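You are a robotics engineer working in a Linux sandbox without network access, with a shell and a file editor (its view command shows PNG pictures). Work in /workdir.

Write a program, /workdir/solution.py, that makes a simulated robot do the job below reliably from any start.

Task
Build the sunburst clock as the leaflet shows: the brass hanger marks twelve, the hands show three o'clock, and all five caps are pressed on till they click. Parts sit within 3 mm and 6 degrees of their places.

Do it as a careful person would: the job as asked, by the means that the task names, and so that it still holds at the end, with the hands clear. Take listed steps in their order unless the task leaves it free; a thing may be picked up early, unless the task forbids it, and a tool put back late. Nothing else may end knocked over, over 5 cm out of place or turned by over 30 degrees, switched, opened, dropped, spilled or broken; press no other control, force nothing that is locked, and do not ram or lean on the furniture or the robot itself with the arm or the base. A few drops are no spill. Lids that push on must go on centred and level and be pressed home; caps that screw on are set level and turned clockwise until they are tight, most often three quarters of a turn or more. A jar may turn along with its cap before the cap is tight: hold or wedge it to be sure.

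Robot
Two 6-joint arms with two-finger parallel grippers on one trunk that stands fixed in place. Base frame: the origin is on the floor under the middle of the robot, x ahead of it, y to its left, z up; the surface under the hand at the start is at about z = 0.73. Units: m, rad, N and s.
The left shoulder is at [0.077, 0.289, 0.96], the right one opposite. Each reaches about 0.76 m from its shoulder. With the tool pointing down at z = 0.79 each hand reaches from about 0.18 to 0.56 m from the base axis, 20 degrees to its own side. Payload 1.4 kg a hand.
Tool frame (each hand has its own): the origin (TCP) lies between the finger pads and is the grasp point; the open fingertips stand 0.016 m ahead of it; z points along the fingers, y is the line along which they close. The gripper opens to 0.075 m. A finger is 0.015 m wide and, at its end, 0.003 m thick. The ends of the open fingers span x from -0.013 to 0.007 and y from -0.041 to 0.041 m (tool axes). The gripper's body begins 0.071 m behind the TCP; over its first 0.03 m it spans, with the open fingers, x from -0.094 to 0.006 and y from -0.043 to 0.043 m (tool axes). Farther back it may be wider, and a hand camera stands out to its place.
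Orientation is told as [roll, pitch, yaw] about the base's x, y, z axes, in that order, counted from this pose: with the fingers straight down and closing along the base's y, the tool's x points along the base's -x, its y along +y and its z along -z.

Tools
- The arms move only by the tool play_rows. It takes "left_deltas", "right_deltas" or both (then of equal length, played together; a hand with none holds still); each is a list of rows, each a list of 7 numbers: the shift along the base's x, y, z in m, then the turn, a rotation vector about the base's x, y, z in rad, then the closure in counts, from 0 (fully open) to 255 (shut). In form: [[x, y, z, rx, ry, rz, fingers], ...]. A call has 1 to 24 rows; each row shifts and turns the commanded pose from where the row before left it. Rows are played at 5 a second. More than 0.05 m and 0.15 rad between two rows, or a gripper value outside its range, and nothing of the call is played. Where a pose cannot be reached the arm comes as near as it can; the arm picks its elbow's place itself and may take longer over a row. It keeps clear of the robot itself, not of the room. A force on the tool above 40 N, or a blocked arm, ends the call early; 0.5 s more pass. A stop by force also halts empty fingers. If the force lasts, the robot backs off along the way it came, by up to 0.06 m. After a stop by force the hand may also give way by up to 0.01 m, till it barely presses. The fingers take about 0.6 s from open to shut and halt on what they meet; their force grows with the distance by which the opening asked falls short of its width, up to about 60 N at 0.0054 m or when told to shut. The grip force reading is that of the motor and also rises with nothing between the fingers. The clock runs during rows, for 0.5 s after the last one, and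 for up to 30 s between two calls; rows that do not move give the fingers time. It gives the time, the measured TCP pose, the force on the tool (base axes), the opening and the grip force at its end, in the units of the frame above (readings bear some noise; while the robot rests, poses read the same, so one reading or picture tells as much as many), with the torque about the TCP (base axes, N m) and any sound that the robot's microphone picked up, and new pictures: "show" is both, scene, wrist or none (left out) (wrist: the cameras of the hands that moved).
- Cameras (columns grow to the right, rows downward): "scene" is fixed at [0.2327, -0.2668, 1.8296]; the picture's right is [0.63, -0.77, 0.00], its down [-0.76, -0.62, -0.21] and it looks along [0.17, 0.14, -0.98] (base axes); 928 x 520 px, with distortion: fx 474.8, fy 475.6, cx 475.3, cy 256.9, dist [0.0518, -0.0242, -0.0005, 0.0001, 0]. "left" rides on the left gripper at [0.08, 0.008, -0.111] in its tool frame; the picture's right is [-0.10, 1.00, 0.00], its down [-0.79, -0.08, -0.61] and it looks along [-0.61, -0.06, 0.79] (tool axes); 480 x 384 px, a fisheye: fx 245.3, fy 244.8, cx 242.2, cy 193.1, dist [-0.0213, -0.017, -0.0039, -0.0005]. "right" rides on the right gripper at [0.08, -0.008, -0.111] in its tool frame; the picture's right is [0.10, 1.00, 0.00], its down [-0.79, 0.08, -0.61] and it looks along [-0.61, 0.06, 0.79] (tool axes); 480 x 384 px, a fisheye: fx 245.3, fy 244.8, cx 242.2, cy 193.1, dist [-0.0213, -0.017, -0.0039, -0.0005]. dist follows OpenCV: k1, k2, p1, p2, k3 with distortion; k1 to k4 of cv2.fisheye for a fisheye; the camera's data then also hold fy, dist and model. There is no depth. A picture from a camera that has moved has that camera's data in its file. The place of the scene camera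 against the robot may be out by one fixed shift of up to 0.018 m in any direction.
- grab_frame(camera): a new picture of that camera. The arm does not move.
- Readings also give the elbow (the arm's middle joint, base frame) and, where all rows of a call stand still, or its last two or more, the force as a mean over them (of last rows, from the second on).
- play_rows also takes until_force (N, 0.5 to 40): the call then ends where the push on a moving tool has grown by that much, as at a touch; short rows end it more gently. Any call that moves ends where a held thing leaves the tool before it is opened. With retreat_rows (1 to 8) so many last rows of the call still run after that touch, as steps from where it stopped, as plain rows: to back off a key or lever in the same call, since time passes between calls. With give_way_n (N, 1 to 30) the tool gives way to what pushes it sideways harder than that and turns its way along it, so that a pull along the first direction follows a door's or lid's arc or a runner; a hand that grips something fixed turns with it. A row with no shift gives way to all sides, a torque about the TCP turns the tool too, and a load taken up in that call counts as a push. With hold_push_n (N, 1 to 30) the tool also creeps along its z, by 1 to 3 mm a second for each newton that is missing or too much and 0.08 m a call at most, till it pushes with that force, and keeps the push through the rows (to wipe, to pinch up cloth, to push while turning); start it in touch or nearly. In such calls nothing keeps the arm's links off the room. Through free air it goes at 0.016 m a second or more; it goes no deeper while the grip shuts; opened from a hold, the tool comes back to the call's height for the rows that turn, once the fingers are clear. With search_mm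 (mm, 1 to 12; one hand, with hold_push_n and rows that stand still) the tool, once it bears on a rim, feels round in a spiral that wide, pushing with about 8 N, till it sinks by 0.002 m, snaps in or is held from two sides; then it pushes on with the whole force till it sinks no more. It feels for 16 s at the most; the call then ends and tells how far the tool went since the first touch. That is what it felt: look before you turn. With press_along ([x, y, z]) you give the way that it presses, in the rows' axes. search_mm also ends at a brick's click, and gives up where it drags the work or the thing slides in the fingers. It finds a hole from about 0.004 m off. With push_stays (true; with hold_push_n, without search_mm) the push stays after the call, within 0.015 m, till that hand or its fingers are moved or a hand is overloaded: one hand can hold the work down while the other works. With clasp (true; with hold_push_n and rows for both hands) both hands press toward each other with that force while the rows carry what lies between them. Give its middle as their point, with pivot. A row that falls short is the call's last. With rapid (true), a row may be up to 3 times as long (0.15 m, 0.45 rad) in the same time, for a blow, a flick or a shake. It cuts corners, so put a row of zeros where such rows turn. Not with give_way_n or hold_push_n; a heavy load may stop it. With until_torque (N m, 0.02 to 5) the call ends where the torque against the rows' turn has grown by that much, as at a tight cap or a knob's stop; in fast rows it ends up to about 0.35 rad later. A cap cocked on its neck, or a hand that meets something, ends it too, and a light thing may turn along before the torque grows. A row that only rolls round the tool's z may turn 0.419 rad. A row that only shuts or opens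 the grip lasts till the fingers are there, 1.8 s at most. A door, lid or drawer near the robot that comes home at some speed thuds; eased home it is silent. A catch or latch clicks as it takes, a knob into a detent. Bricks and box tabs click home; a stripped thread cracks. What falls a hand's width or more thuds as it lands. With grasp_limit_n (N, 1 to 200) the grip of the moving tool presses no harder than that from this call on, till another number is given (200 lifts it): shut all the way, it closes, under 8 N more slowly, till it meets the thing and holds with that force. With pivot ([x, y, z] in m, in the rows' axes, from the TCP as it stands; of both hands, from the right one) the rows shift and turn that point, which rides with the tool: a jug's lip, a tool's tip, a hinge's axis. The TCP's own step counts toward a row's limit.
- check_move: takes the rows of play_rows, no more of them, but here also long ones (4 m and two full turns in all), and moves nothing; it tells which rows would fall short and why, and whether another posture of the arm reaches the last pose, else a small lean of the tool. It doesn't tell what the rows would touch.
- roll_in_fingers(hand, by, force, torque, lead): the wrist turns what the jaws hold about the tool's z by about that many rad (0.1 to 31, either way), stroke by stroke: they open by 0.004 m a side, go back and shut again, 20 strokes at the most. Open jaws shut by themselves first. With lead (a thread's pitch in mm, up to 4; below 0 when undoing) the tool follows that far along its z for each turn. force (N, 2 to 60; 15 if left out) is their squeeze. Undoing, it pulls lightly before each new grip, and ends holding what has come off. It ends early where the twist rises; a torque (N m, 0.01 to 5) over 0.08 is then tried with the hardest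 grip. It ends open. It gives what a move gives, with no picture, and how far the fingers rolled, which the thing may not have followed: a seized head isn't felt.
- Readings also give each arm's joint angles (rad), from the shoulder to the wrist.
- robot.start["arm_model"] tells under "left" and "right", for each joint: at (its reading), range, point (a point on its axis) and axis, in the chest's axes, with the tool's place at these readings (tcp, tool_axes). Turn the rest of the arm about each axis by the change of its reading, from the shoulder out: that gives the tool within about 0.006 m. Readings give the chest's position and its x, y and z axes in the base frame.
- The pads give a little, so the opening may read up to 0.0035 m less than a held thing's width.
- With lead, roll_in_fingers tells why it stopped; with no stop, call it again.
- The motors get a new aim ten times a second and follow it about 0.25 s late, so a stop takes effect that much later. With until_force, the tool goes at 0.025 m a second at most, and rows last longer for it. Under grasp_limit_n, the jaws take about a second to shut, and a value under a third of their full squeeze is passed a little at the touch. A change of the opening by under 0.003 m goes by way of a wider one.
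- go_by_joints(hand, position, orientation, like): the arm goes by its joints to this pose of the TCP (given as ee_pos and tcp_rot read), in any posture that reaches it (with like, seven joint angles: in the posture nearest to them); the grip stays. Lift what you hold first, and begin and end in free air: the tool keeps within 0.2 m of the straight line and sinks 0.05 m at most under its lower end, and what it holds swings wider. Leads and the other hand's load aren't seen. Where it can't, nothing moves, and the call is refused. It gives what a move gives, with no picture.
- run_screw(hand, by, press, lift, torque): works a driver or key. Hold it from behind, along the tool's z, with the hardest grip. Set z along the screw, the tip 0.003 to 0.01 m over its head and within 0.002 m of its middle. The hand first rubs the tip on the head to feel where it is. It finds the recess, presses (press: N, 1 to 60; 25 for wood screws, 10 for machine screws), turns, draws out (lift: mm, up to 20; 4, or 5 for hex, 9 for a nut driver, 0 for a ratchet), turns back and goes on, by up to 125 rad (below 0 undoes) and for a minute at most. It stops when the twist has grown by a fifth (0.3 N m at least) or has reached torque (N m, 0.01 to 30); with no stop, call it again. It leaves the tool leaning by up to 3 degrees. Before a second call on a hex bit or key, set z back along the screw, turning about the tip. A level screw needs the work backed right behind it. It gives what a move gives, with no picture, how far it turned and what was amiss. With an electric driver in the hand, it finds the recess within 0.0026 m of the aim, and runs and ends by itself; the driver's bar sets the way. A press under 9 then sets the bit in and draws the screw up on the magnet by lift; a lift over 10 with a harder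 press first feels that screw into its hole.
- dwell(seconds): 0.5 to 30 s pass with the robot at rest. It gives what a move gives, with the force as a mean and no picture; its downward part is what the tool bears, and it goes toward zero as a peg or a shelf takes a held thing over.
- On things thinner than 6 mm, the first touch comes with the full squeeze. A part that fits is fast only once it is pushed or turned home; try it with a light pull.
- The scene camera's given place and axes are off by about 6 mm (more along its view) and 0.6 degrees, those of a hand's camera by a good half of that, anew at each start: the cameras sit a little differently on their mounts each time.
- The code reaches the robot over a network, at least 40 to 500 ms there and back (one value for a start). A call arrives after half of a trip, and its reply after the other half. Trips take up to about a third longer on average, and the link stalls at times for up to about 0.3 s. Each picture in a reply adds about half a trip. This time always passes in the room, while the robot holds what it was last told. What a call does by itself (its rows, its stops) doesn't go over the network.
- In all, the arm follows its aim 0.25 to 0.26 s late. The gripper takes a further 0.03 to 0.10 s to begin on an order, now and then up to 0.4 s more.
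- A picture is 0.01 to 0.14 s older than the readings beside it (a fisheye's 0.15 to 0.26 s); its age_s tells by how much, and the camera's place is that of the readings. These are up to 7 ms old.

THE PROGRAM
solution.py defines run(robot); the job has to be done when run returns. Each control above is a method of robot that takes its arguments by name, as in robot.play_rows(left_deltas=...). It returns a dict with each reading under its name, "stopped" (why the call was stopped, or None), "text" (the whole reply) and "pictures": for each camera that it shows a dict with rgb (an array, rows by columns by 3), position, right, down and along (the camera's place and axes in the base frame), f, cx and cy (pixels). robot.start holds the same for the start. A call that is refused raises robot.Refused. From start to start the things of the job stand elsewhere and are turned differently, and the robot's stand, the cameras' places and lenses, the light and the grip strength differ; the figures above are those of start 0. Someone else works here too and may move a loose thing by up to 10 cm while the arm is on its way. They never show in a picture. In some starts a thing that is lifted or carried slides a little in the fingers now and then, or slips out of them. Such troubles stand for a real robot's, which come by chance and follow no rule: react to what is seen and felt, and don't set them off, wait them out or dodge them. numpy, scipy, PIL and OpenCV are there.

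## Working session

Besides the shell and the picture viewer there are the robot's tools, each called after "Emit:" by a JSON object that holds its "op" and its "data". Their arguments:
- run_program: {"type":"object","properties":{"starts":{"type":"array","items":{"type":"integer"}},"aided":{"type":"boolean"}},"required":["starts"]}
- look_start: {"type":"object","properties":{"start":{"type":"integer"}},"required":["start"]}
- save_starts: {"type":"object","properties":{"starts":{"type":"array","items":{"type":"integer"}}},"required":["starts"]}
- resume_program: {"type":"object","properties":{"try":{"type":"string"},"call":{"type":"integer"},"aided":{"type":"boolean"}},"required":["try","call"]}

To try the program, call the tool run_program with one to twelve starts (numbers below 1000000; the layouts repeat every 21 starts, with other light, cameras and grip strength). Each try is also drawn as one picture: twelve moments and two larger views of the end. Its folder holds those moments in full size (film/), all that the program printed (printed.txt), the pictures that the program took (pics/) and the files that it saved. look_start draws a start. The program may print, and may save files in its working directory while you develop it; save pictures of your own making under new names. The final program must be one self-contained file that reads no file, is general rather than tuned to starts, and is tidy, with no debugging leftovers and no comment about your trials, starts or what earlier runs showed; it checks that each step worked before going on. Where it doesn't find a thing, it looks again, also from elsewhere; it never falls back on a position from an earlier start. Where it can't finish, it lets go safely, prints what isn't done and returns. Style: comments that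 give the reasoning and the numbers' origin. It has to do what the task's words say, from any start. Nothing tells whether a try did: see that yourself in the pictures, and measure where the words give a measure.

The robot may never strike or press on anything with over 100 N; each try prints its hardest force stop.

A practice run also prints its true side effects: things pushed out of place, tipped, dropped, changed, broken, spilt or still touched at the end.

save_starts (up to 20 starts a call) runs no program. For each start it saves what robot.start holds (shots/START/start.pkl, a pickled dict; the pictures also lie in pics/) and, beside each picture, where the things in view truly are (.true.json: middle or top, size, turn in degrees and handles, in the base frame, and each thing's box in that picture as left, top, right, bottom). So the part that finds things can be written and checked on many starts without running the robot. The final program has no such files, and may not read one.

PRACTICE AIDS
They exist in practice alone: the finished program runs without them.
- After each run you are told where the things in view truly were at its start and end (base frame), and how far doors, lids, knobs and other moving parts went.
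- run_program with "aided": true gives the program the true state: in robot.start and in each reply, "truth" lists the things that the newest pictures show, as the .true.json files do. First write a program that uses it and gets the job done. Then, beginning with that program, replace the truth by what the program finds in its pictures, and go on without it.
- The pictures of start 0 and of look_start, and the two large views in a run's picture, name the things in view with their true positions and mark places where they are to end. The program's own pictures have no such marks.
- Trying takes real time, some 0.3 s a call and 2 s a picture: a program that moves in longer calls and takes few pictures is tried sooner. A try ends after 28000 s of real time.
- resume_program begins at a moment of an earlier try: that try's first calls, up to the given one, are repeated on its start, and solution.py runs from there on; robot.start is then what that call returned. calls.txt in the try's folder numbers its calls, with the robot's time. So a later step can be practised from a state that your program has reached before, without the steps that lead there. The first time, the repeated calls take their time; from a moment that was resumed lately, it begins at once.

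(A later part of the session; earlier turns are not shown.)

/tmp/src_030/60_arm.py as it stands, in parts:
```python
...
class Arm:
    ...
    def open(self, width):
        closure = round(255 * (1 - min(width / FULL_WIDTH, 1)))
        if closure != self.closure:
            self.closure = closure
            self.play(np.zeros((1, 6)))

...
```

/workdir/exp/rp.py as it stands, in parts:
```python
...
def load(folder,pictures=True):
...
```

```bash
cd /workdir && sed -n 290,700p src/80_job.py | cut -c1-150 | grep -v '#DBG$'
```

```text
                              upright and onward[n] < aside, costs[n, k]))
        return min(plans, key=lambda plan: plan.cost, default=Plan(np.inf, part, *[None] * 6, np.inf))

    def advance(self, kind, goals):
        """One move towards fitting a part of a kind; a goal that is reached leaves the list."""
        if not self.loose(kind):
            self.find(kind)
        if not self.loose(kind):
            raise Trouble(f"no loose {kind.name} is to be seen")
        for part, (n, goal) in product(self.loose(kind), enumerate(goals)):
            if part.kind is kind and is_over(part, goal) and self.is_down(part, goal):
                part.fitted, part.pose = True, shift(*goal.pose[:3, 3]) @ rz(heading(part.pose))
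                return goals.pop(n)
        # A part that has gone astray on the clock comes first, and one that was seen poorly comes last.
        astray = [part for part in self.loose(kind) if self.world.on_base(part)]
        plan = min((self.plan(part, goals) for part in astray or self.loose(kind)),
                   key=lambda plan: min(plan.cost, 30) + 6 * max(0, 0.5 - plan.part.quality))
        if plan.risk > 6 and self.set_free(plan):
            return
        if np.isinf(plan.cost):
            self.last_place = plan.part.middle
            self.world.forget(plan.part)
            self.find(kind, 3)
            raise Trouble(f"the {kind.name} is out of reach")
        if self.pick(plan) and not (plan.direct and self.fit(goals)):
            self.lay_out(plan.arm, goals)
            plan.part.tried = [(plan.arm, plan.grasp)] * bool(plan.direct)

    def set_free(self, plan):
        """A part that no safe grasp fits is either hemmed in by a neighbour, which is moved, or is shoved to a better place."""
        part = plan.part
        for other in self.world.parts:
            if other is not part and not other.fitted and other.kind not in HANDS and other.moves < 2 \
                    and norm(other.middle - part.middle) < 0.17 and self.plan(part, [], [other]).risk < 5:
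                clearing = self.plan(other, [])
                if clearing.risk < 5:
                    if self.pick(clearing):
                        self.lay_out(clearing.arm, [], part)
                    return True
        is_delicate = part.kind in HANDS or self.world.on_base(part)
        return (not is_delicate or np.isinf(plan.risk)) and self.shove(part, plan.risk)

    # ------------------------------------------------------------ handling

    def confirm(self, arm, part):
        """Looks at a part from just above it. True if it lies about as it was thought to."""
        world, known = self.world, list(self.world.parts)
        view = self.look(arm)
        seen = world.relocate(part, view)
        step = difference(seen.pose, part.pose)
        self.last_place = part.middle
        # On bare ground a part that isn't there scores about 0.2; the base is full of edges.
        least = 0.38 if world.on_base(part) else 0.3
        if seen.quality < least or part not in world.parts or world.clash(seen, part):
            world.forget(part)
            if not any(other.kind is part.kind and other not in known for other in world.parts):
                self.find_again(part.kind.upright, view)
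            return False
        same = seen.kind is part.kind and norm(seen.middle - part.middle) < 12 * MM and norm(step[3:]) < 10 * DEG
        part.kind, part.pose, part.quality = seen.kind, seen.pose, seen.quality
        return same

    def pick(self, plan):
        arm, part = plan.arm, plan.part
        trace("PICK", part.kind.name, part.middle * 1e3, arm.side, "cost", plan.cost, "risk", plan.risk, "direct" * int(plan.direct), "fine" * int(pla
        part.tried.append((arm, plan.grasp))
        above = part.kind.height + 8 * MM - (plan.grasp @ TIP)[2, 3]
        if arm.width > plan.opening:
            arm.open(plan.opening)
        self.travel(arm, part.pose @ shift(z=above) @ plan.grasp)
        arm.open(plan.opening)
        if not self.confirm(arm, part):
            return False
        target, grounded = part.pose @ plan.grasp, is_grounded(plan.grasp, plan.width)
        if arm.chain.margin(arm.joints(target)) < 0.005 \
                or Obstacles(self.world.heights([part])).room(target, plan.opening) < -(4 if grounded else 2) * MM:
            return False
        arm.settle(part.pose @ shift(z=above - 5 * MM) @ plan.grasp, 1.5 * MM, 10 * MM, 2)
        if grounded:
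            # Commanded 6 mm into the ground, the soft arm rests on it with about 2 N.
            for deeper in (6 * MM, 12 * MM):
                arm.move(part.pose @ shift(z=-deeper) @ plan.grasp, 0.04)
                if arm.miss(target)[2] > -MM:
                    break
        else:
            arm.move(target, 0.04)
            arm.settle(target, 1.5 * MM, 1.2 * MM)
        if norm(arm.miss(target)[:2]) > 6 * MM or not -3 * MM < arm.miss(target)[2] < 7 * MM:
            raise Trouble(f"the fingers didn't get down beside the {part.kind.name}")
        arm.grip(40 if part.kind is CAP else 20, WEDGE_CLOSURE * plan.width * (part.kind.upright in WEDGES))
        arm.snapped = False
        in_hand = inverse(arm.pose) @ part.pose
        in_hand[1, 3] = inverse(plan.grasp)[1, 3]
        if part.kind in HANDS:
            self.world.block_bonus[part.kind] = -0.15
        if not arm.holds(plan.width):
            raise Trouble(f"the fingers missed the {part.kind.name}")
        # A cap is 14.6 mm across and 11.8 mm high, and the pads give by about 0.6 mm.
        if part.kind in (CAP, UPTURNED_CAP) and arm.width < 12.5 * MM:
            part.kind, part.pose = LYING_CAP, shift(*part.pose[:3, 3]) @ rz(np.arctan2(arm.pose[1, 1], arm.pose[0, 1]))
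            raise Trouble("the cap lies on its side")
        if part.kind in HANDS:
            paint(self.world.fixed, prism(circle(13 * MM, 12), -BLOCK, 0), part.pose)
        self.world.forget(part)
        self.load = Load(part, in_hand, plan.width, plan.fine)
        self.rise(arm, 18 * MM)
        self.look(arm)
        if not arm.holds(plan.width):
            raise Trouble(f"the {part.kind.name} was left behind")
        return True

    def release(self, arm, kind, pose):
        """Lets go of the load, which is then taken to lie at a pose."""
        part = self.load.part
        arm.move(arm.pose)
        arm.open(max(self.load.opening, arm.width + 10 * MM))
        part.kind, part.pose, part.is_home, part.tried, self.load = kind, pose, arm.snapped, [], None
        self.world.parts.append(part)
        self.rise(arm, 28 * MM)
        return part

    def lay_out(self, arm, goals, clear_of=None):
        """Puts the load down on a free, level spot from which the next grasp is easy. One that is the wrong way up is tipped."""
        load, world = self.load, self.world
        let_go, kind, at_rest = load.put_down()
        heights = world.heights()
        uneven = (heights > world.ground) | (abs(world.board_depth) < CELL) | (world.base_distance < 0.13)
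        uneven |= ~world.in_play | world.unexplained
        room = cv2.distanceTransform((~uneven).astype(np.uint8), cv2.DIST_L2, 3) * CELL
        spots = np.dstack([MAP, world.ground])[::10, ::10][room[::10, ::10] > 0.02]
        spots = spots[np.all([abs(norm(spots[:, :2] - one.chain.root[:2]) - 0.42) < 0.16 for one in (arm, self.fitter)], 0)]
        frames = shift(*spots.T)[:, None] @ rz(np.arange(0, 360, 30) * DEG)
        lying = frames @ at_rest
        spare = room[cells(apply(lying, kind.tops[::6]))].min(-1)
        costs = np.where(spare > 5 * MM, 0.02 / (spare + 1e-6), np.inf) + 2 * norm(spots - arm.pose[:3, 3])[:, None] \
            + 0.5 * (spots[:, 2:] < BOARD_TOP)
        if clear_of:
            costs += 5 * (norm(spots - clear_of.middle) < 0.22)[:, None]
        poses, obstacles, ok = frames @ let_go, Obstacles(heights), np.isfinite(costs)
        costs[ok] += place_costs(arm, poses[ok], load.in_hand[None], load.opening - 8 * MM, obstacles, 20 * MM, 0.3)[0]
        table, values = self.tables[kind], self.grasp_values(kind, goals)
        onward, ok = np.full(costs.shape, 10.0), np.isfinite(costs)
        useful = np.isfinite(values)
        picks = place_costs(self.fitter, lying[ok], inverse(table.pose[useful]), table.width[useful] + 6 * MM, obstacles, 15 * MM, 1.5)
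        onward[ok] = (picks + (table.cost + values)[useful, None]).min(0, initial=10)
        costs += onward.min(1, keepdims=True) if kind.is_round else onward
        if not np.isfinite(costs.min(initial=np.inf)):
            raise Trouble(f"there is no room to put down the {kind.name}")
        best = np.unravel_index(costs.argmin(), costs.shape)
        self.travel(arm, load.tool_for(shift(z=20 * MM) @ poses[best]))
        self.look(arm)
        arm.move(load.tool_for(poses[best]), 0.04)
        arm.settle(load.tool_for(poses[best]), 5 * MM, 1.5 * MM, 2)
        lying = shift(*-arm.miss(load.tool_for(poses[best]))[:2]) @ lying[best]
        part = self.release(arm, kind, lying)
        part.moves += kind is load.kind
        self.last_place = part.middle

    def shove(self, part, risk):
        """Slides or turns a part with the shut fingertips, to where it is safer to grip, or else nearer. False if nothing helps.
        A wedge may have to be both slid and turned; then the first of the two is done."""
        kind, heights = part.kind, self.world.heights([part])
        obstacles, table = Obstacles(heights), self.tables[kind]
        easy = Grasps(*(column[(table.cost < 2.5) & is_grounded(table.pose, table.width)] for column in table))
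        shoulder = min((arm.chain.root[:2] for arm in self.arms), key=lambda root: norm(part.middle[:2] - root))
        short = shift(*4 * MM * unit(part.middle[:2] - shoulder))  # a shove may end so much further out than planned

        def end(slide, error):
            return (resting_poses(kind, error @ slide.frames[-1], heights) or [slide.frames[-1]])[0]

        singles = [[slide] for slide in slides(kind, part.pose, heights, 4)]
        pairs = [[first, second] for first in slides(kind, part.pose, heights, 6) if kind.upright in WEDGES
                 for second in slides(kind, end(first, np.eye(4)), heights, 6) if first.is_turn or second.is_turn]
        options = []
        for option in singles + pairs:
            poses, is_pair = turned(kind, end(option[-1], short)), len(option) > 1
            after = min(pick_costs(arm, poses, easy if is_pair else table, obstacles)[0].min(initial=15) for arm in self.near(part))
            nearer = norm(part.middle[:2] - shoulder) - norm(apply(option[-1].frames[-1], np.r_[kind.middle, 0])[:2] - shoulder)
            # After a shove that failed, chance has a say, so that another one is tried.
            price = sum(0.15 * len(slide.frames) for slide in option) + 1.5 * is_pair + 2 * len(part.tried) * self.chance.random()
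            if after < 4 if is_pair else after < min(risk, 15) - 1 or np.isinf(risk) and nearer > 2 * MM:
                # Where no safe grasp comes of it, more shoves will follow.
                options.append((after + price - 40 * nearer + 3 * (after > 5), option))
        for _, option in sorted(options, key=lambda item: item[0]):
            pushes = [self.push_for(part, slide, obstacles) for slide in option]
            if all(pushes):
                trace("SHOVE", kind.name, part.middle * 1e3, pushes[0][0].side, "risk", risk, "cost", _, *[difference(slide.frames[-1], slide.frames[0
                self.push_along(part, *pushes[0], option[0].frames[-1] @ inverse(option[0].frames[0]))
                return True
        return False

    def push_for(self, part, slide, obstacles):
        """An arm that can make a shove, and the tool's path; None if neither can."""
        # Behind a far edge the leaning fingers come to rest on that edge, and hook it.
        for (behind, resting), arm in product(np.array([(11, 2.5), (6, 5)]) * MM, self.near(part)):
            tips = apply(slide.frames, np.r_[slide.contact - behind * slide.direction, 0][None])[:, 0]
            tips[:, 2] = max(slide.frames[0, 2, 3], self.world.ground[cells(tips)].max() - MM) + max(part.kind.height - 11 * MM, 0)
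            tools, costs = touch_poses(arm, tips[0])
            paths = shift(*(tips - tips[0]).T)[:, None] @ tools
            ends = shift(z=resting) @ paths[np.linspace(0, len(tips) - 1, len(tips) // 4 + 2).astype(int)]
            costs = costs + (effort(arm, ends, 10 * MM) + np.where(obstacles.room(ends, 0.0) > 0, 0, np.inf)).max(0)
            if np.isfinite(costs.min()):
                return arm, paths[:, costs.argmin()]
        return None

    def push_along(self, part, arm, path, motion):
        before = part.pose
        part.tried.append((arm, inverse(part.pose) @ path[0]))
        arm.open(0)
        self.travel(arm, shift(z=19 * MM) @ path[0])
        if not self.confirm(arm, part):
            return
        path, before = shift(*(part.pose - before)[:2, 3]) @ path, part.pose
        arm.settle(shift(z=15 * MM) @ path[0], 2 * MM, 4 * MM, 2)
        if norm(arm.miss(path[0])[:2]) > 6 * MM or arm.miss(path[0])[2] < -30 * MM:
            raise Trouble(f"the fingers didn't get behind the {part.kind.name}")
        arm.follow(arm.line(arm.pose, path[0]), arm.joints(path), speed=0.035)
        # Where the fingers bear on the part or the table, friction holds the soft arm back.
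        for pull in (1.5, 3):
            behind = arm.miss(path[-1]) * (1, 1, 0)
            if norm(behind) > 7 * MM:
                arm.move(path[-1], 0.035, pull * unit(behind))
        # The fingers back away, so as not to take the part along as they rise.
        arm.move(arm.raised(shift(*4 * MM * unit(path[-2, :3, 3] - path[-1, :3, 3])) @ arm.pose, arm.pose[2, 3] + 25 * MM))
        part.pose = motion @ part.pose
        arm.open(50 * MM)
        self.confirm(arm, part)
        if part in self.world.parts and norm(part.pose[:2, 3] - before[:2, 3]) + 0.03 * abs(heading(inverse(before) @ part.pose)) > 0.012:
            part.tried = []

    # ------------------------------------------------------------ fitting

    def offset(self, pose):
        """The load's shift and turn from a pose, in that pose's axes."""
        return difference(inverse(pose) @ self.fitter.pose @ self.load.in_hand, np.eye(4))

    def hover(self, pose):
        """Brings the load to a pose by eye; a hole is only 0.55 mm wider than its pin all round."""
        for _ in range(3):
            self.fitter.settle(self.load.tool_for(pose), 0.5 * MM, 0.9 * MM)
            self.look(self.fitter)
            if norm(self.offset(pose)[:2]) < 0.7 * MM:
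                break

    def fit(self, goals):
        """Sets the load on its pin and lets go. False if it is held in a way that suits no goal, or won't go on."""
        arm, load, world = self.fitter, self.load, self.world
        costs = self.fit_costs(load.kind, goals, load.in_hand[None], load.width, Obstacles(world.heights()))[0]
        costs += 0.15 * norm(difference(np.array([load.tool_for(turned(load.kind, goal.pose)) for goal in goals]), arm.pose)[..., 3:])
        if np.isinf(costs.min()):
            return False
        g, k = np.unravel_index(costs.argmin(), costs.shape)
        seat, pin = turned(load.kind, goals[g].pose)[k], goals[g].pin
        self.last_place = seat[:3, 3]
        if not (self.drop_in if load.kind in INLAYS else self.thread)(seat, pin):
            self.rise(arm, 20 * MM)
            load.part.moves -= 1
            load.part.doubted = True
            return False
        is_level = load.kind in INLAYS and self.touches_dial()
        part = self.release(arm, load.kind, seat)
        part.is_home = is_level or arm.snapped
        if not part.is_home:
            self.confirm(arm, part)
        return True

    def is_down(self, part, goal):
        """A cap is heard to go home. The dark gaps round an inlaid wedge make it seem higher than it is, so it is felt."""
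        arm = self.fitter
        if part.kind in INLAYS and not part.is_home:
            tools, costs = touch_poses(arm, apply(goal.pose, np.array([-7 * MM, 0, WEDGE_THICK + 14 * MM])))
            room = Obstacles(self.world.heights([part])).room(shift(z=-12 * MM) @ tools, 0.0)
            costs += effort(arm, tools, -19 * MM) + 0.3 * norm(difference(tools, arm.pose)[:, 3:]) + 10 * (room < 0)
            arm.open(0)
            self.travel(arm, tools[costs.argmin()])
            self.look(arm)
            arm.settle(tools[costs.argmin()], 2 * MM, 5 * MM, 2)
            part.is_home = self.touches_dial()
            self.rise(arm, 20 * MM)
            if not part.is_home and part.pose[2, 3] < goal.pose[2, 3] + 3 * MM:
                part.pose = perched_on(goal.pose)
        return part.is_home if part.kind in (*INLAYS, CAP) else abs(part.pose[2, 3] - goal.pose[2, 3]) < 3 * MM

    def touches_dial(self):
        """Lowers the shut fingertips. True if they stop at the dial's height; a wedge on top of its pin is 5 mm higher."""
        arm, dial = self.fitter, self.world.clock[2, 3] + DIAL
        arm.open(0)
        arm.move(shift(z=dial - 6 * MM - lowest_point(arm.pose, 0.0)) @ arm.pose, 0.03)
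        # Fingers that have shut on a wedge's sides would come down on its neighbours.
        is_level = arm.width < 8 * MM and abs(lowest_point(arm.pose, 0.0) - dial) < 2.6 * MM
        self.rise(arm, 8 * MM)
        return is_level

    def thread(self, seat, pin):
        """Tries the load on its pin, at the place seen and then round it, and takes it down to its seat."""
        arm, load = self.fitter, self.load
        # A picture leaves open how deep a cap sits in the fingers, and so where its hole is. Its rim is set on the pin first.
        first = shift(*4 * MM * (load.kind is CAP) * load.tool_for(seat)[:3, 1]) @ seat
        self.travel(arm, load.tool_for(first @ shift(z=pin + 7 * MM)))
        self.look(arm)
        if load.kind is CAP:
            arm.settle(load.tool_for(first @ shift(z=pin + 4 * MM)), 1.2 * MM, 2 * MM, 2)
            # The depth is known to 2 mm; a cap that sinks further has slid onto the pin.
            if (self.lower(first, pin) > 2.2 * MM or arm.snapped) and self.press_home():
                return True
            self.back_off(seat, pin, 0.0)
        presses = 0
        for n, aside in enumerate(np.vstack([np.zeros((4, 2)), circle(0.9 * MM, 4), circle(1.6 * MM, 5)])):
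            aim = seat @ shift(*aside)
            self.hover(aim @ shift(z=pin + 2.3 * MM))
            sunk = self.lower(aim, pin)
            # A cap goes only 2.5 mm onto its pin before it has to be pressed; lest that go unnoticed, every fourth try is pressed.
            if load.kind is CAP and (sunk > 1.2 * MM or arm.snapped or n % 4 == 2):
                presses += 1
                # Pressed beside its pin, a cap tilts in the fingers; after three presses it is taken afresh.
                if self.press_home() or presses == 3:
                    return arm.snapped
            if load.kind is not CAP and sunk > 3.3 * MM:
                arm.move(load.tool_for(aim), 0.04)
                return True
            self.back_off(seat, pin, sunk)
        return False

    def lower(self, aim, pin):
        """Sets the load down with about 2 N, and tells how far below the pin's top it has got."""
        self.fitter.step(self.load.tool_for(aim @ shift(z=pin - 6 * MM)), in_free_air=False)
        return pin - self.offset(aim)[2]

    def back_off(self, seat, pin, sunk):
        """Lifts the load off the pin. If it stood on top, that tells how deep it sits in the fingers."""
        if sunk < 1.2 * MM:
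            self.look(self.fitter, resting_at=seat[2, 3] + pin)
        self.fitter.step(shift(z=max(sunk, 0) + 3.5 * MM) @ self.fitter.pose, in_free_air=False)

    def press_home(self):
        """A cap snaps on at 8 to 15 N. From about 25 N on the wrist folds, and the board may slide."""
        arm, start = self.fitter, self.fitter.pose
        for force in (10, 15, 20):
            if not arm.snapped:
                arm.move(start, force=(0, 0, -force))
        # The cap may have slid up in the fingers, and a light pull would take it off again.
        arm.move(start, force=(0, 0, -4 * arm.snapped))
        return arm.snapped

    def drop_in(self, seat, pin):
        """The fingers would meet the neighbours before a wedge is on its short pin. So it is let go just above the pin
        and nudged to and fro between the open fingers; if they then close in on nothing, it has dropped into place."""
        arm, load = self.fitter, self.load
        beside = sum(np.sign(apply(inverse(seat), part.middle)[1]) for part in self.world.parts
                     if part.fitted and norm(part.pose[:3, 3] - seat[:3, 3]) < 0.05)
        clear = self.world.clock[2, 3] + DIAL + 1.5 * MM

        def above_neighbours(pose):
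            return shift(z=max(0, clear - lowest_point(load.tool_for(pose), load.width))) @ pose

        # It comes down 15 mm further out, where the gap is 4 mm wider on each side, and slides in over the rim and the pin.
        # Half of that has to do where the elbow would be too straight for fine moves.
        entries = seat @ shift(np.arange(15, 6, -1) * MM, -1.5 * MM * beside)
        entry = entries[np.argmax(np.minimum(arm.joints(load.tool_for(shift(z=WEDGE_THICK) @ entries))[:, 2], 0.5))]
        over_pin = above_neighbours(seat @ shift(z=pin + 1.5 * MM))
        low = shift(z=over_pin[2, 3] - seat[2, 3] + 1.5 * MM) @ entry
        self.travel(arm, load.tool_for(shift(z=WEDGE_THICK + 6 * MM) @ entry))
        self.look(arm)
        arm.settle(load.tool_for(shift(z=WEDGE_THICK + 3 * MM) @ entry), 1.5 * MM, 2.5 * MM, 2)
        arm.move(load.tool_for(low), 0.03)
        arm.settle(load.tool_for(low), 3 * MM, 1.2 * MM, 2)
        if self.offset(seat)[2] > WEDGE_THICK - MM:
            return False
        arm.move(load.tool_for(shift(z=MM) @ over_pin), 0.02)
        self.look(arm)
        perched = perched_on(seat)
        for outward in np.array([0, 0, -0.8, 0.8, 0, -1.4, 1.4]) * MM:
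            aim = shift(*outward * seat[:3, 0]) @ over_pin
            self.hover(aim)
            # A fingertip that has sagged catches on a neighbour's edge, and comes free higher up.
            if self.offset(aim)[0] > 4 * MM:
                arm.move(load.tool_for(shift(z=3 * MM) @ aim), 0.02)
                self.hover(aim)
            arm.open(arm.width + 4.5 * MM)
            cage = shift(z=clear - lowest_point(arm.pose, arm.width)) @ arm.pose
            for across in np.array([1, -1, 0]) * (-beside or 1):
                arm.move(shift(*3.5 * MM * across * seat[:3, 1]) @ cage, 0.015)
            arm.settle(cage, 2 * MM, 0.9 * MM, 2)
            # Free fingers end up to 5 mm from where they are sent.
            arm.grip(15, 0.6 * load.width)
            if arm.width < 0.8 * load.width:
                arm.open(load.width)
                self.rise(arm, 10 * MM)
                return True
            across = load.in_hand[1, 3]
            load.gripped = load.in_hand = inverse(arm.pose) @ shift(*outward * seat[:3, 0]) @ perched
            load.gripped[1, 3] = across
            self.look(arm)
```

```bash
cd /workdir && python3 - <<'E'
import cv2,glob,numpy as np,os,re,json
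d='runs/030_start253'
calls={int(l.split()[0]):float(l.split()[1]) for l in open(d+'/calls.txt') if l.split()[0].isdigit()}
fs=sorted(glob.glob(d+'/pics/*.png'),key=lambda p:int(os.path.basename(p).split('_')[0]))
print(len(fs)); print(json.load(open(fs[100][:-4]+'.json')))
out=[]
for f in fs:
    j=json.load(open(f[:-4]+'.json'))
    out.append((os.path.basename(f),np.round(j.get('position'),3)))
for o in out[-175:-85]: print(o[0],o[1],end=' | ')
E
grep -n "" runs/030_start253/calls.txt | awk 'NR%50==0' | head -30
```

```text
345
{'position': [0.4088, -0.3716, 0.8742], 'right': [-0.1312, 0.9914, 0.0052], 'down': [0.733, 0.0935, 0.6739], 'along': [0.6675, 0.0923, -0.7388], 'f': 245.3, 'cx': 242.2, 'cy': 193.1, 'fy': 244.8, 'dist': [-0.0213, -0.017, -0.0039, -0.0005], 'model': 'fisheye', 'age_s': 0.219}
839_right.png [ 0.462 -0.41   0.954] | 841_right.png [ 0.463 -0.412  0.99 ] | 843_right.png [ 0.437 -0.472  0.955] | 845_right.png [ 0.438 -0.471  0.991] | 847_right.png [ 0.507 -0.352  0.962] | 849_right.png [ 0.507 -0.352  0.997] | 851_right.png [ 0.475 -0.438  0.96 ] | 853_right.png [ 0.475 -0.438  0.996] | 855_right.png [ 0.482 -0.43   0.983] | 857_right.png [ 0.481 -0.431  1.017] | 859_right.png [ 0.446 -0.473  0.958] | 861_right.png [ 0.446 -0.472  0.993] | 863_right.png [ 0.455 -0.446  0.955] | 865_right.png [ 0.454 -0.445  0.989] | 867_right.png [ 0.457 -0.452  0.958] | 869_right.png [ 0.458 -0.45   0.995] | 871_right.png [ 0.459 -0.445  0.967] | 873_right.png [ 0.457 -0.445  0.999] | 876_right.png [ 0.458 -0.469  0.957] | 878_right.png [ 0.458 -0.467  0.992] | 880_right.png [ 0.473 -0.437  0.968] | 882_right.png [ 0.474 -0.438  1.003] | 884_right.png [ 0.447 -0.451  0.952] | 886_right.png [ 0.447 -0.45   0.985] | 888_right.png [ 0.509 -0.348  0.972] | 890_right.png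 [ 0.51  -0.349  1.005] | 892_right.png [ 0.455 -0.434  0.962] | 894_right.png [ 0.455 -0.433  0.996] | 896_right.png [ 0.468 -0.436  0.965] | 898_right.png [ 0.468 -0.436  0.998] | 900_right.png [ 0.477 -0.452  0.962] | 902_right.png [ 0.506 -0.352  0.983] | 904_right.png [ 0.506 -0.352  1.017] | 906_right.png [ 0.46  -0.441  0.972] | 908_right.png [ 0.461 -0.44   1.007] | 910_right.png [ 0.465 -0.445  0.952] | 912_right.png [ 0.464 -0.445  0.986] | 915_right.png [ 0.464 -0.45   0.958] | 917_right.png [ 0.465 -0.449  0.992] | 919_right.png [ 0.466 -0.435  0.971] | 921_right.png [ 0.465 -0.436  1.006] | 923_right.png [ 0.451 -0.459  0.958] | 925_right.png [ 0.452 -0.458  0.994] | 927_right.png [ 0.476 -0.445  0.979] | 929_right.png [ 0.475 -0.445  1.011] | 931_right.png [ 0.449 -0.463  0.955] | 933_right.png [ 0.449 -0.461  0.99 ] | 935_right.png [ 0.459 -0.473  0.958] | 937_right.png [ 0.459 -0.474  0.993] | 939_right.png [ 0.442 -0.466  0.972] | 941_right.png [ 0.443 -0.465  1.004] | 943_right.png [ 0.471 -0.446  0.965] | 945_right.png [ 0.471 -0.446  0.998] | 947_right.png [ 0.466 -0.46   0.968] | 949_right.png [ 0.465 -0.458  1.003] | 951_right.png [ 0.471 -0.446  0.954] | 953_right.png [ 0.47  -0.447  0.988] | 956_right.png [ 0.468 -0.454  0.959] | 958_right.png [ 0.469 -0.453  0.995] | 960_right.png [ 0.447 -0.468  0.973] | 962_right.png [ 0.449 -0.468  1.002] | 964_right.png [ 0.454 -0.453  0.975] | 966_right.png [ 0.453 -0.453  1.007] | 968_right.png [ 0.474 -0.426  0.966] | 970_right.png [ 0.475 -0.426  0.999] | 972_right.png [ 0.461 -0.45   0.978] | 974_right.png [ 0.462 -0.448  1.013] | 976_right.png [ 0.471 -0.44   0.978] | 978_right.png [ 0.47  -0.44   1.013] | 980_right.png [ 0.458 -0.496  0.956] | 982_right.png [ 0.457 -0.494  0.991] | 984_right.png [ 0.469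 -0.465  0.953] | 986_right.png [ 0.469 -0.467  0.989] | 988_right.png [ 0.46  -0.455  0.952] | 990_right.png [ 0.461 -0.454  0.987] | 992_right.png [ 0.464 -0.413  0.949] | 994_right.png [ 0.464 -0.414  0.983] | 996_right.png [ 0.481 -0.434  0.96 ] | 998_right.png [ 0.48  -0.435  0.994] | 1001_right.png [ 0.48  -0.426  0.96 ] | 1003_right.png [ 0.481 -0.426  0.993] | 1005_right.png [ 0.459 -0.426  0.97 ] | 1007_right.png [ 0.459 -0.426  1.004] | 1009_right.png [ 0.452 -0.438  0.971] | 1011_right.png [ 0.452 -0.437  1.002] | 1013_right.png [ 0.474 -0.422  0.965] | 1015_right.png [ 0.473 -0.421  0.998] | 1017_right.png [ 0.457 -0.434  0.961] | 1019_right.png [ 0.458 -0.433  0.994] | 1021_right.png [ 0.476 -0.438  0.962] | 50:50 92.4 s play_rows
100:100 176.1 s play_rows
150:150 272.0 s play_rows
200:200 423.1 s play_rows
250:250 494.9 s grab_frame
300:300 579.0 s play_rows
350:350 658.8 s go_by_joints
400:400 750.4 s play_rows
450:450 826.8 s play_rows
500:500 909.3 s play_rows
550:550 989.5 s play_rows
600:600 1069.5 s play_rows
650:650 1149.4 s play_rows
700:700 1244.5 s play_rows
750:750 1370.7 s play_rows
800:800 1474.6 s grab_frame
850:850 1581.3 s grab_frame
900:900 1689.9 s grab_frame
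950:950 1795.0 s grab_frame
1000:1000 1910.2 s grab_frame
1050:1050 2020.6 s grab_frame
1100:1100 2132.8 s grab_frame
```

```bash
cd /workdir && python3 - <<'E'
import cv2,glob,numpy as np,os,re,json
d='runs/030_start253'
fs=sorted(glob.glob(d+'/pics/*.png'),key=lambda p:int(os.path.basename(p).split('_')[0]))
tiles=[]
for f in fs:
    n=int(os.path.basename(f).split('_')[0])
    j=json.load(open(f[:-4]+'.json'))
    if n>60 and n<790 and 'right' in f and j['position'][1]<-0.3 and j['position'][0]>0.4:
        im=cv2.resize(cv2.imread(f),(320,256)); cv2.putText(im,str(n),(5,20),0,.7,(0,0,255),2); tiles.append(im)
print(len(tiles))
tiles=tiles[-36:]
while len(tiles)%6: tiles.append(tiles[0]*0)
cv2.imwrite('/tmp/a253.png',np.vstack([np.hstack(tiles[i:i+6]) for i in range(0,len(tiles),6)]))
E
sed -n 700,800p src/80_job.py | cut -c1-150 | grep -v '#DBG$'
```

```text
46
            over_pin = above_neighbours(shift(z=1.5 * MM) @ perched)
        return False

    # ------------------------------------------------------------ all of it

    def recover(self):
        """After trouble: puts down what is still held, gets clear and looks round."""
        arm, load = self.active, self.load
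        arm.regain_command()
        if load and arm.holds(load.width) and not arm.snapped:
            with suppress(Trouble):
                self.rise(arm, 20 * MM)
            with suppress(Trouble):
                self.lay_out(arm, [])
        if self.load and arm.holds(load.width):
            corners = apply(arm.pose @ load.in_hand, load.kind.tops * (1, 1, 0))
            with suppress(Trouble):
                arm.move(shift(z=-(corners[:, 2] - self.world.heights()[cells(corners)]).min().clip(0)) @ arm.pose)
                self.release(arm, load.kind, arm.pose @ load.in_hand)
        lost, self.load = self.load, None
        with suppress(Trouble):
            arm.open(max(arm.width + 10 * MM, 30 * MM))
        if lost:
            self.last_place = arm.pose[:3, 3]
            self.world.former.append(Part(lost.kind, arm.pose @ lost.in_hand))
        with suppress(Trouble):
            self.rise(arm, 35 * MM)
        with suppress(Trouble):
            arm.regain_command()
            view = self.look(arm)
            if lost:
                self.find_again(lost.kind.upright, view)

    def fit_next(self, kind, goals):
        """Works till one more part of a kind is in its place. False if that doesn't come about."""
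        deadline = self.active.reply["clock"] + PATIENCE
        for _ in range(100):
            try:
                if self.advance(kind, goals):
                    return True
            except Trouble as trouble:
                print("Going on from a fresh look:", trouble)
                self.recover()
            if self.active.reply["clock"] > deadline:
                break
        return False

    def build(self):
        self.survey()
        steps = leaflet_steps(self.world.clock)
        self.world.seats = [(kind, goal.pose) for kind, goals in steps for goal in goals if kind is not CAP]
        self.world.seats += [(kind, perched_on(seat)) for kind, seat in self.world.seats if kind in INLAYS]
        # The leaflet's order holds, so the job ends at the first part that won't go on.
        for kind, goals in [step for step in steps for _ in step[1]]:
            if not self.fit_next(kind, goals):
                break
        with suppress(Trouble):
            self.park(self.active)
        for kind, goals in steps:
            for goal in goals:
                print("Not done:", kind.name, goal.name)


def run(robot):
    Builder(robot).build()
```

View /tmp/a253.png

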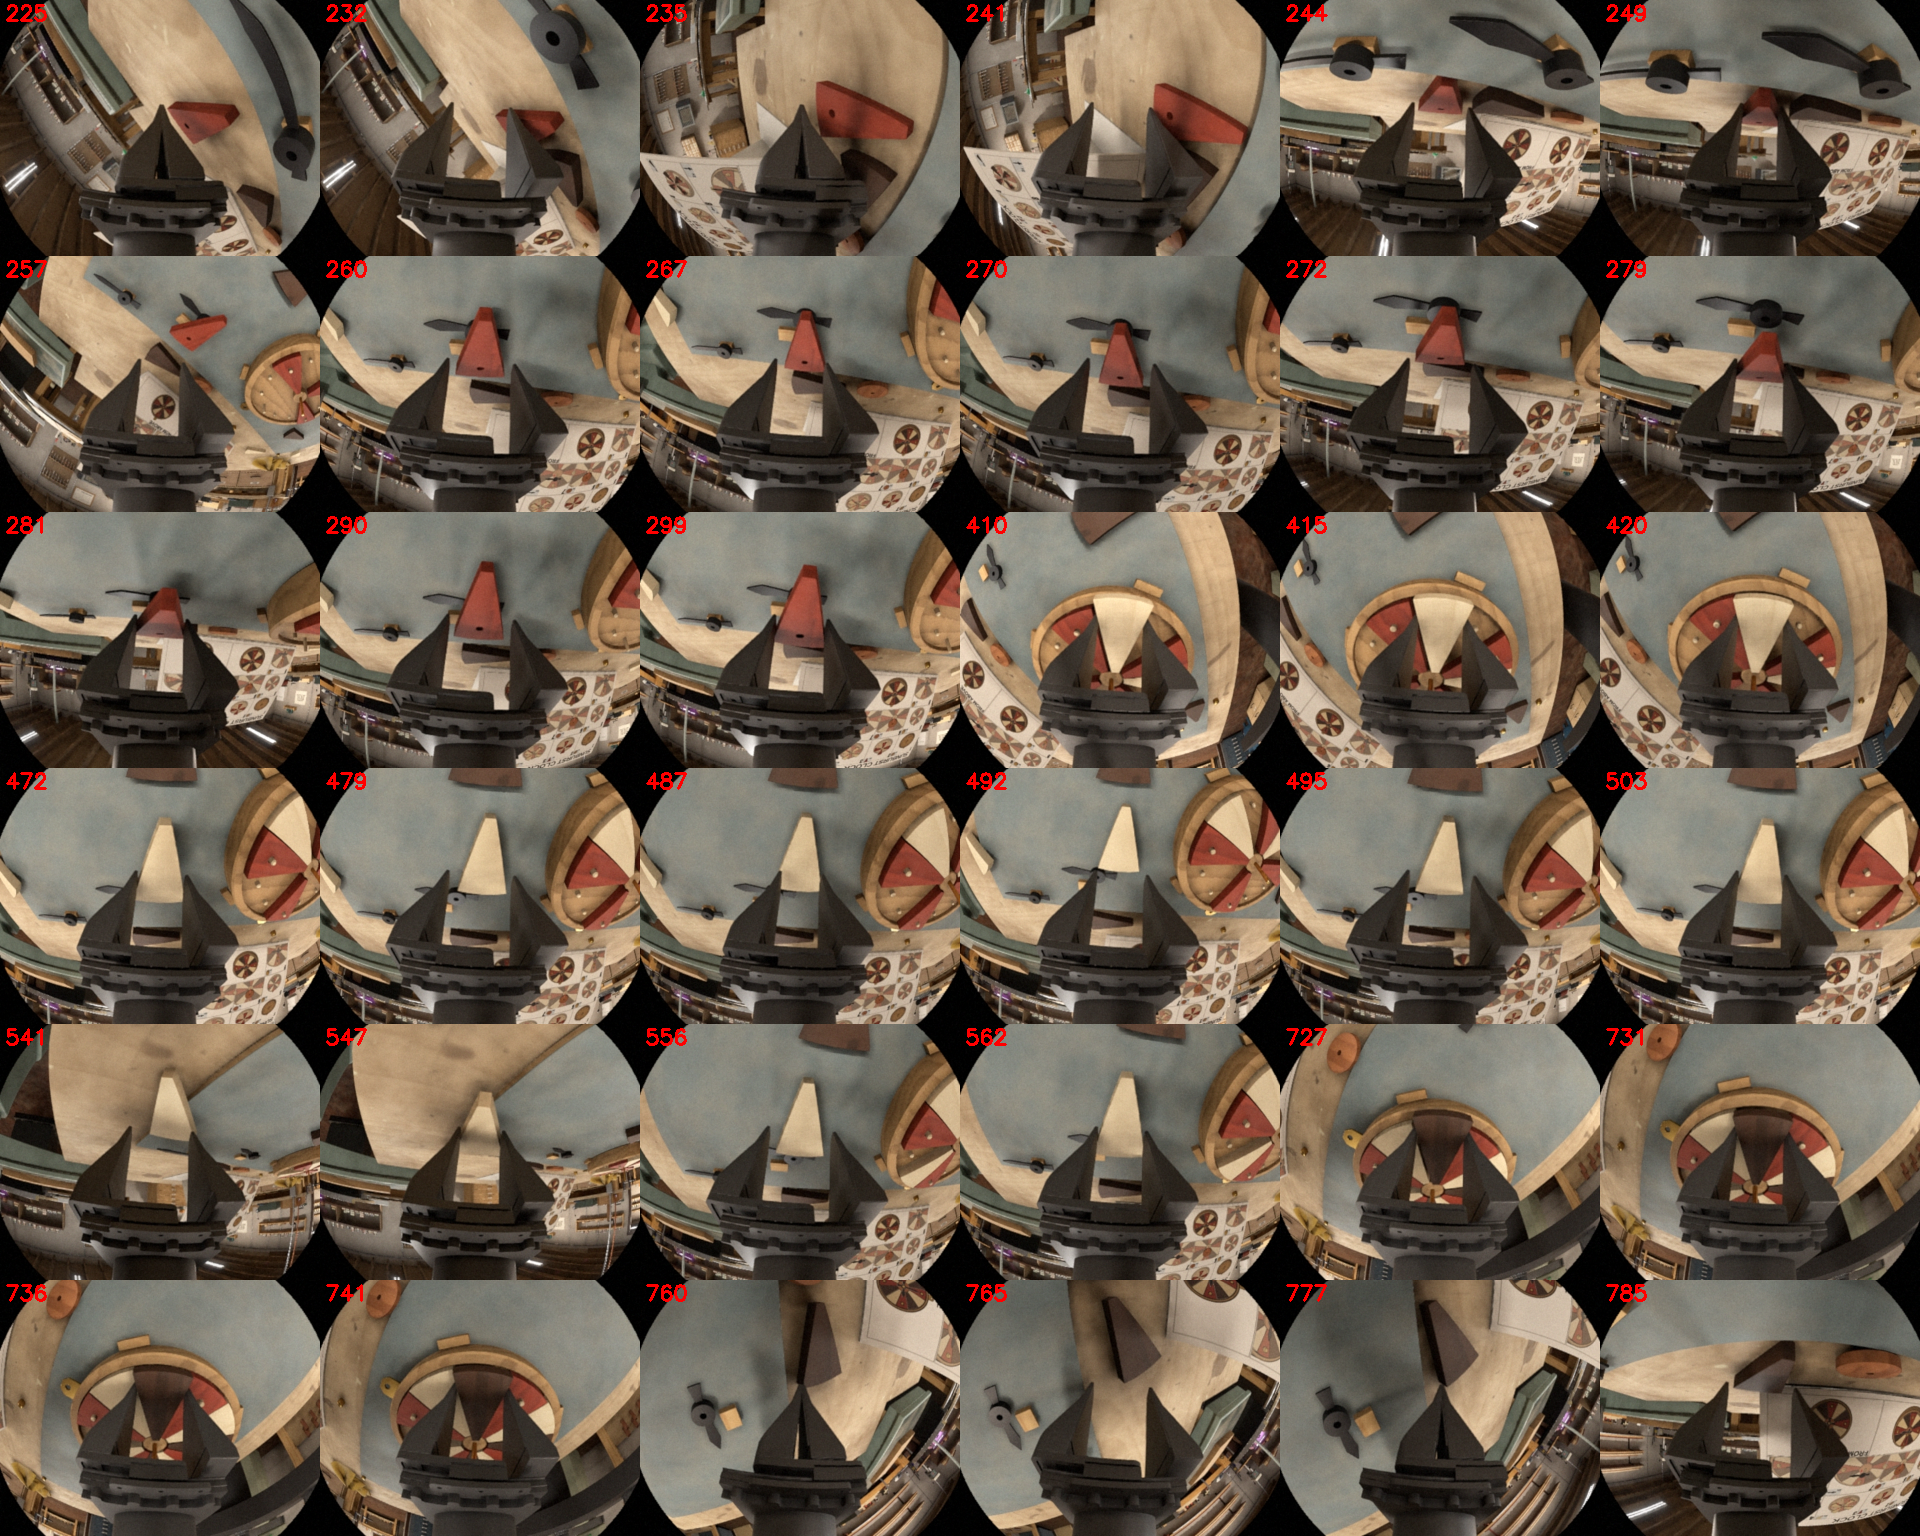

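```bash
cd /workdir && python3 - <<'E'
import cv2,glob,numpy as np,os,re,json
d='runs/030_start253'
fs=sorted(glob.glob(d+'/pics/*.png'),key=lambda p:int(os.path.basename(p).split('_')[0]))
tiles=[]
for f in fs:
    n=int(os.path.basename(f).split('_')[0])
    j=json.load(open(f[:-4]+'.json'))
    if 756<n<812:
        print(n,j['position'],j['along'])
        im=cv2.imread(f); cv2.putText(im,str(n),(5,20),0,.7,(0,0,255),2); tiles.append(im)
tiles=tiles[:12]
while len(tiles)%4: tiles.append(tiles[0]*0)
cv2.imwrite('/tmp/a253.png',np.vstack([np.hstack(tiles[i:i+4]) for i in range(0,len(tiles),4)]))
E
sed -n 700,760p runs/030_start253/calls.txt | tr '\n' ';'; cat exp/far.py; sed -n 1,80p exp/mock.py
```

```text
760 [0.5854, -0.3018, 0.847] [0.2992, -0.6593, -0.6899]
765 [0.6098, -0.3094, 0.8518] [0.289, -0.6573, -0.6961]
768 [0.614, -0.2478, 0.8313] [0.4713, -0.6297, -0.6176]
773 [0.5972, -0.2495, 0.8396] [0.4975, -0.6268, -0.5997]
777 [0.5762, -0.3084, 0.8288] [0.3875, -0.6831, -0.6191]
781 [0.6257, -0.298, 0.833] [0.3926, -0.6835, -0.6153]
785 [0.5657, -0.3363, 0.7791] [0.9583, -0.1585, -0.238]
789 [0.649, -0.2834, 0.8124] [0.541, -0.6709, -0.5072]
792 [0.509, -0.3507, 0.9774] [0.3904, 0.6052, -0.6938]
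795 [0.5087, -0.3518, 1.0119] [0.3832, 0.6064, -0.6968]
797 [0.4537, -0.4359, 0.9572] [0.7046, 0.3257, -0.6304]
799 [0.5145, -0.3547, 0.9707] [0.352, 0.6096, -0.7103]
802 [0.5135, -0.3558, 1.0035] [0.3521, 0.6095, -0.7103]
806 [0.4752, -0.3465, 0.948] [0.4673, -0.6213, -0.6289]
809 [0.475, -0.3468, 0.9821] [0.4647, -0.6176, -0.6345]
811 [0.4637, -0.4394, 0.9561] [0.655, 0.3924, -0.6458]
700 1244.5 s play_rows;701 1249.5 s play_rows;702 1249.6 s grab_frame;703 1251.7 s play_rows;704 1254.9 s play_rows;705 1256.7 s play_rows;706 1257.7 s play_rows;707 1257.7 s grab_frame;708 1265.0 s play_rows;709 1268.0 s play_rows;710 1268.1 s grab_frame;711 1270.5 s play_rows;712 1273.5 s play_rows;713 1275.3 s play_rows;714 1276.5 s play_rows;715 1276.5 s grab_frame;716 1284.2 s play_rows;717 1286.6 s play_rows;718 1286.6 s grab_frame;719 1290.7 s play_rows;720 1292.5 s play_rows;721 1293.7 s play_rows;722 1293.7 s grab_frame;723 1299.3 s play_rows;724 1300.1 s play_rows;725 1301.1 s play_rows;726 1301.2 s grab_frame;727 1309.0 s play_rows;728 1314.4 s play_rows;729 1315.2 s play_rows;730 1315.2 s grab_frame;731 1326.3 s play_rows;732 1329.1 s play_rows;733 1329.2 s grab_frame;734 1330.6 s play_rows;735 1332.3 s play_rows;736 1332.4 s grab_frame;737 1339.4 s play_rows;738 1339.5 s grab_frame;739 1342.2 s play_rows;740 1342.3 s grab_frame;741 1343.7 s play_rows;742 1345.5 s play_rows;743 1345.5 s grab_frame;744 1355.6 s play_rows;745 1357.5 s play_rows;746 1357.6 s grab_frame;747 1359.0 s play_rows;748 1360.8 s play_rows;749 1360.8 s grab_frame;750 1370.7 s play_rows;751 1370.7 s grab_frame;752 1376.4 s play_rows;753 1376.5 s grab_frame;754 1377.8 s play_rows;755 1379.6 s play_rows;756 1379.6 s grab_frame;757 1389.8 s play_rows;758 1389.8 s grab_frame;759 1391.1 s play_rows;760 1392.9 s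 play_rows;
# ---- development only: fetches the hardest wedge
def build(self):
    self.survey()
    wedges=[p for p in self.world.parts if p.kind in WEDGES]
    risks=[min(self.plan(p,[]).risk,50)+0.1*WEDGES.index(p.kind) for p in wedges]
    for k in np.argsort(risks)[::-1][:2]:
        if risks[k]<6.3 or STATE['robot'].clock>190: break
        kind,place=wedges[k].kind,wedges[k].middle
        while STATE['robot'].clock<300:
            part=min(self.loose(kind),key=lambda p:norm(p.middle-place)); place=part.middle
            try:
                plan=self.plan(part,[]); trace('RISK',plan.risk)
                if plan.risk>6 and self.set_free(plan): continue
                if np.isinf(plan.cost): trace('STUCK'); break
                if self.pick(plan): self.lay_out(plan.arm,[]); trace('FETCHED'); break
            except Trouble as t:
                trace('TROUBLE',t); self.recover()
Builder.build=build
from dv import *
import solution as S
WW=pickle.load(open('worlds.pkl','rb')); K={k.name:k for k in KINDS+CAP.postures}
class Rb:
    Refused=KeyError
    def __init__(s,start): s.start=start; s.calls=0; s.clock=0; s.cmd={a:reading(start,a) for a in('left','right')}; s.w={'left':.075,'right':.075}; s.B=None
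    def reply(s):
        r=dict(s.start,clock=s.clock,stopped=None,text='',heard='snap' if s.B and s.B.pressing else None); s.calls+=1
        for a,T in s.cmd.items():
            r[a+'_ee_pos']=T[:3,3]; r[a+'_tcp_rot']=Rotation.from_matrix((T@inverse(DOWN))[:3,:3]).as_euler('xyz'); r[a+'_width']=s.w[a]
        return r
    def go_by_joints(s,**k): return s.reply()
    def play_rows(s,**k):
        for a in s.cmd:
            for row in k.get(a+'_deltas',[]):
                s.cmd[a]=nudge(s.cmd[a],np.array(row[:6])); s.clock+=.2; s.shut=k.get("grasp_limit_n") and row[6] or (row[6] if row[6]==getattr(s,"shut",0) else 0); s.w[a]=s.hold if s.shut else .075*(1-row[6]/255)
                arm=[x for x in s.B.arms if x.side==a][0]
                if arm.chain.margin(arm.chain.joints(s.cmd[a]))<-.15: print('  !! command out of range',arm.chain.joints(s.cmd[a]))
        s.clock+=.9; return s.reply()
Arm.STICTION=Arm.BACKLASH=np.zeros(6); Arm.STIFFNESS=Arm.STIFFNESS*1e6
class M(Builder):
    def survey(s):
        board,clock,fixed,inp,parts,cals=WW[s.n]; W=s.world=World(board); W.clock,W.fixed,W.in_play=clock,fixed.copy(),inp; W.parts=[Part(K[n],T.copy()) for n,T in parts if T[0,3]<.75 or n!='cap']
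        caps=[p for p in W.parts if p.kind is CAP]; caps[0].kind=UPTURNED_CAP
        for k in INLAYS*('-u' in sys.argv): [p for p in W.parts if p.kind is k][1].kind=UPTURNED[k]
        while W.missing(CAP): W.parts.append(Part(CAP,shift(.3,.2,TABLE)))
        for a in s.arms: a.calibration=cals[a.side]; a.regain_command()
        s.active=s.arms[1]
    pressing=False
    def press_home(s):
        s.pressing=True; r=Builder.press_home(s); s.pressing=False; return r
    def drop_in(s,*a): s.robot.hold=0; return Builder.drop_in(s,*a)
    def touches_dial(s): Builder.touches_dial(s); return s.chance.random()<.7
    def look(s,arm,resting_at=None): s.robot.clock+=2
    def confirm(s,arm,part): s.robot.clock+=2; return True
    def pick(s,plan): s.robot.hold=plan.width; return Builder.pick(s,plan)
    def push_along(s,*a): s.robot.hold=0; r=Builder.push_along(s,*a); p=a[0]; p.pose=resting_poses(p.kind,p.pose,s.world.heights([p]))[0]; return r
World.relocate=lambda s,part,view: part
def tr(*a):
    if a[0]=='PICK': tr.up=a[1].startswith('upturned') and 'cap' not in a[1]
    if a[0] in('PICK','LAY') and tr.up: print(*[round(float(x),2) if isinstance(x,(float,np.floating)) else x for x in a])
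    if a[0] in ('SHOVE','TROUBLE') or (a[0] in('PICK','LAY','FIT') and LOUD): print(*[round(float(x),2) if isinstance(x,(float,np.floating)) else x for x in a])
    if a[0] in('PICK','LAY','FIT','SHOVE'): SEQ.append(a[0][0]+('' if a[0]!='PICK' else a[3][0]+'%.0f'%a[5]))
S.trace=tr; LOUD='-v' in sys.argv; np.set_printoptions(precision=0)
for n in [int(a) for a in sys.argv[1:] if a[0]!='-']:
    SEQ=[]; t=time.process_time(); r=Rb(rp.load(f'/workdir/runs/007_start{n}')[0][2]); B=M(r); B.n=n; B.robot=r; r.B=B; B.build(); print(n,'calls',r.calls,'clock %d cpu %d'%(r.clock,time.process_time()-t),''.join(SEQ).replace('P',' '))
```

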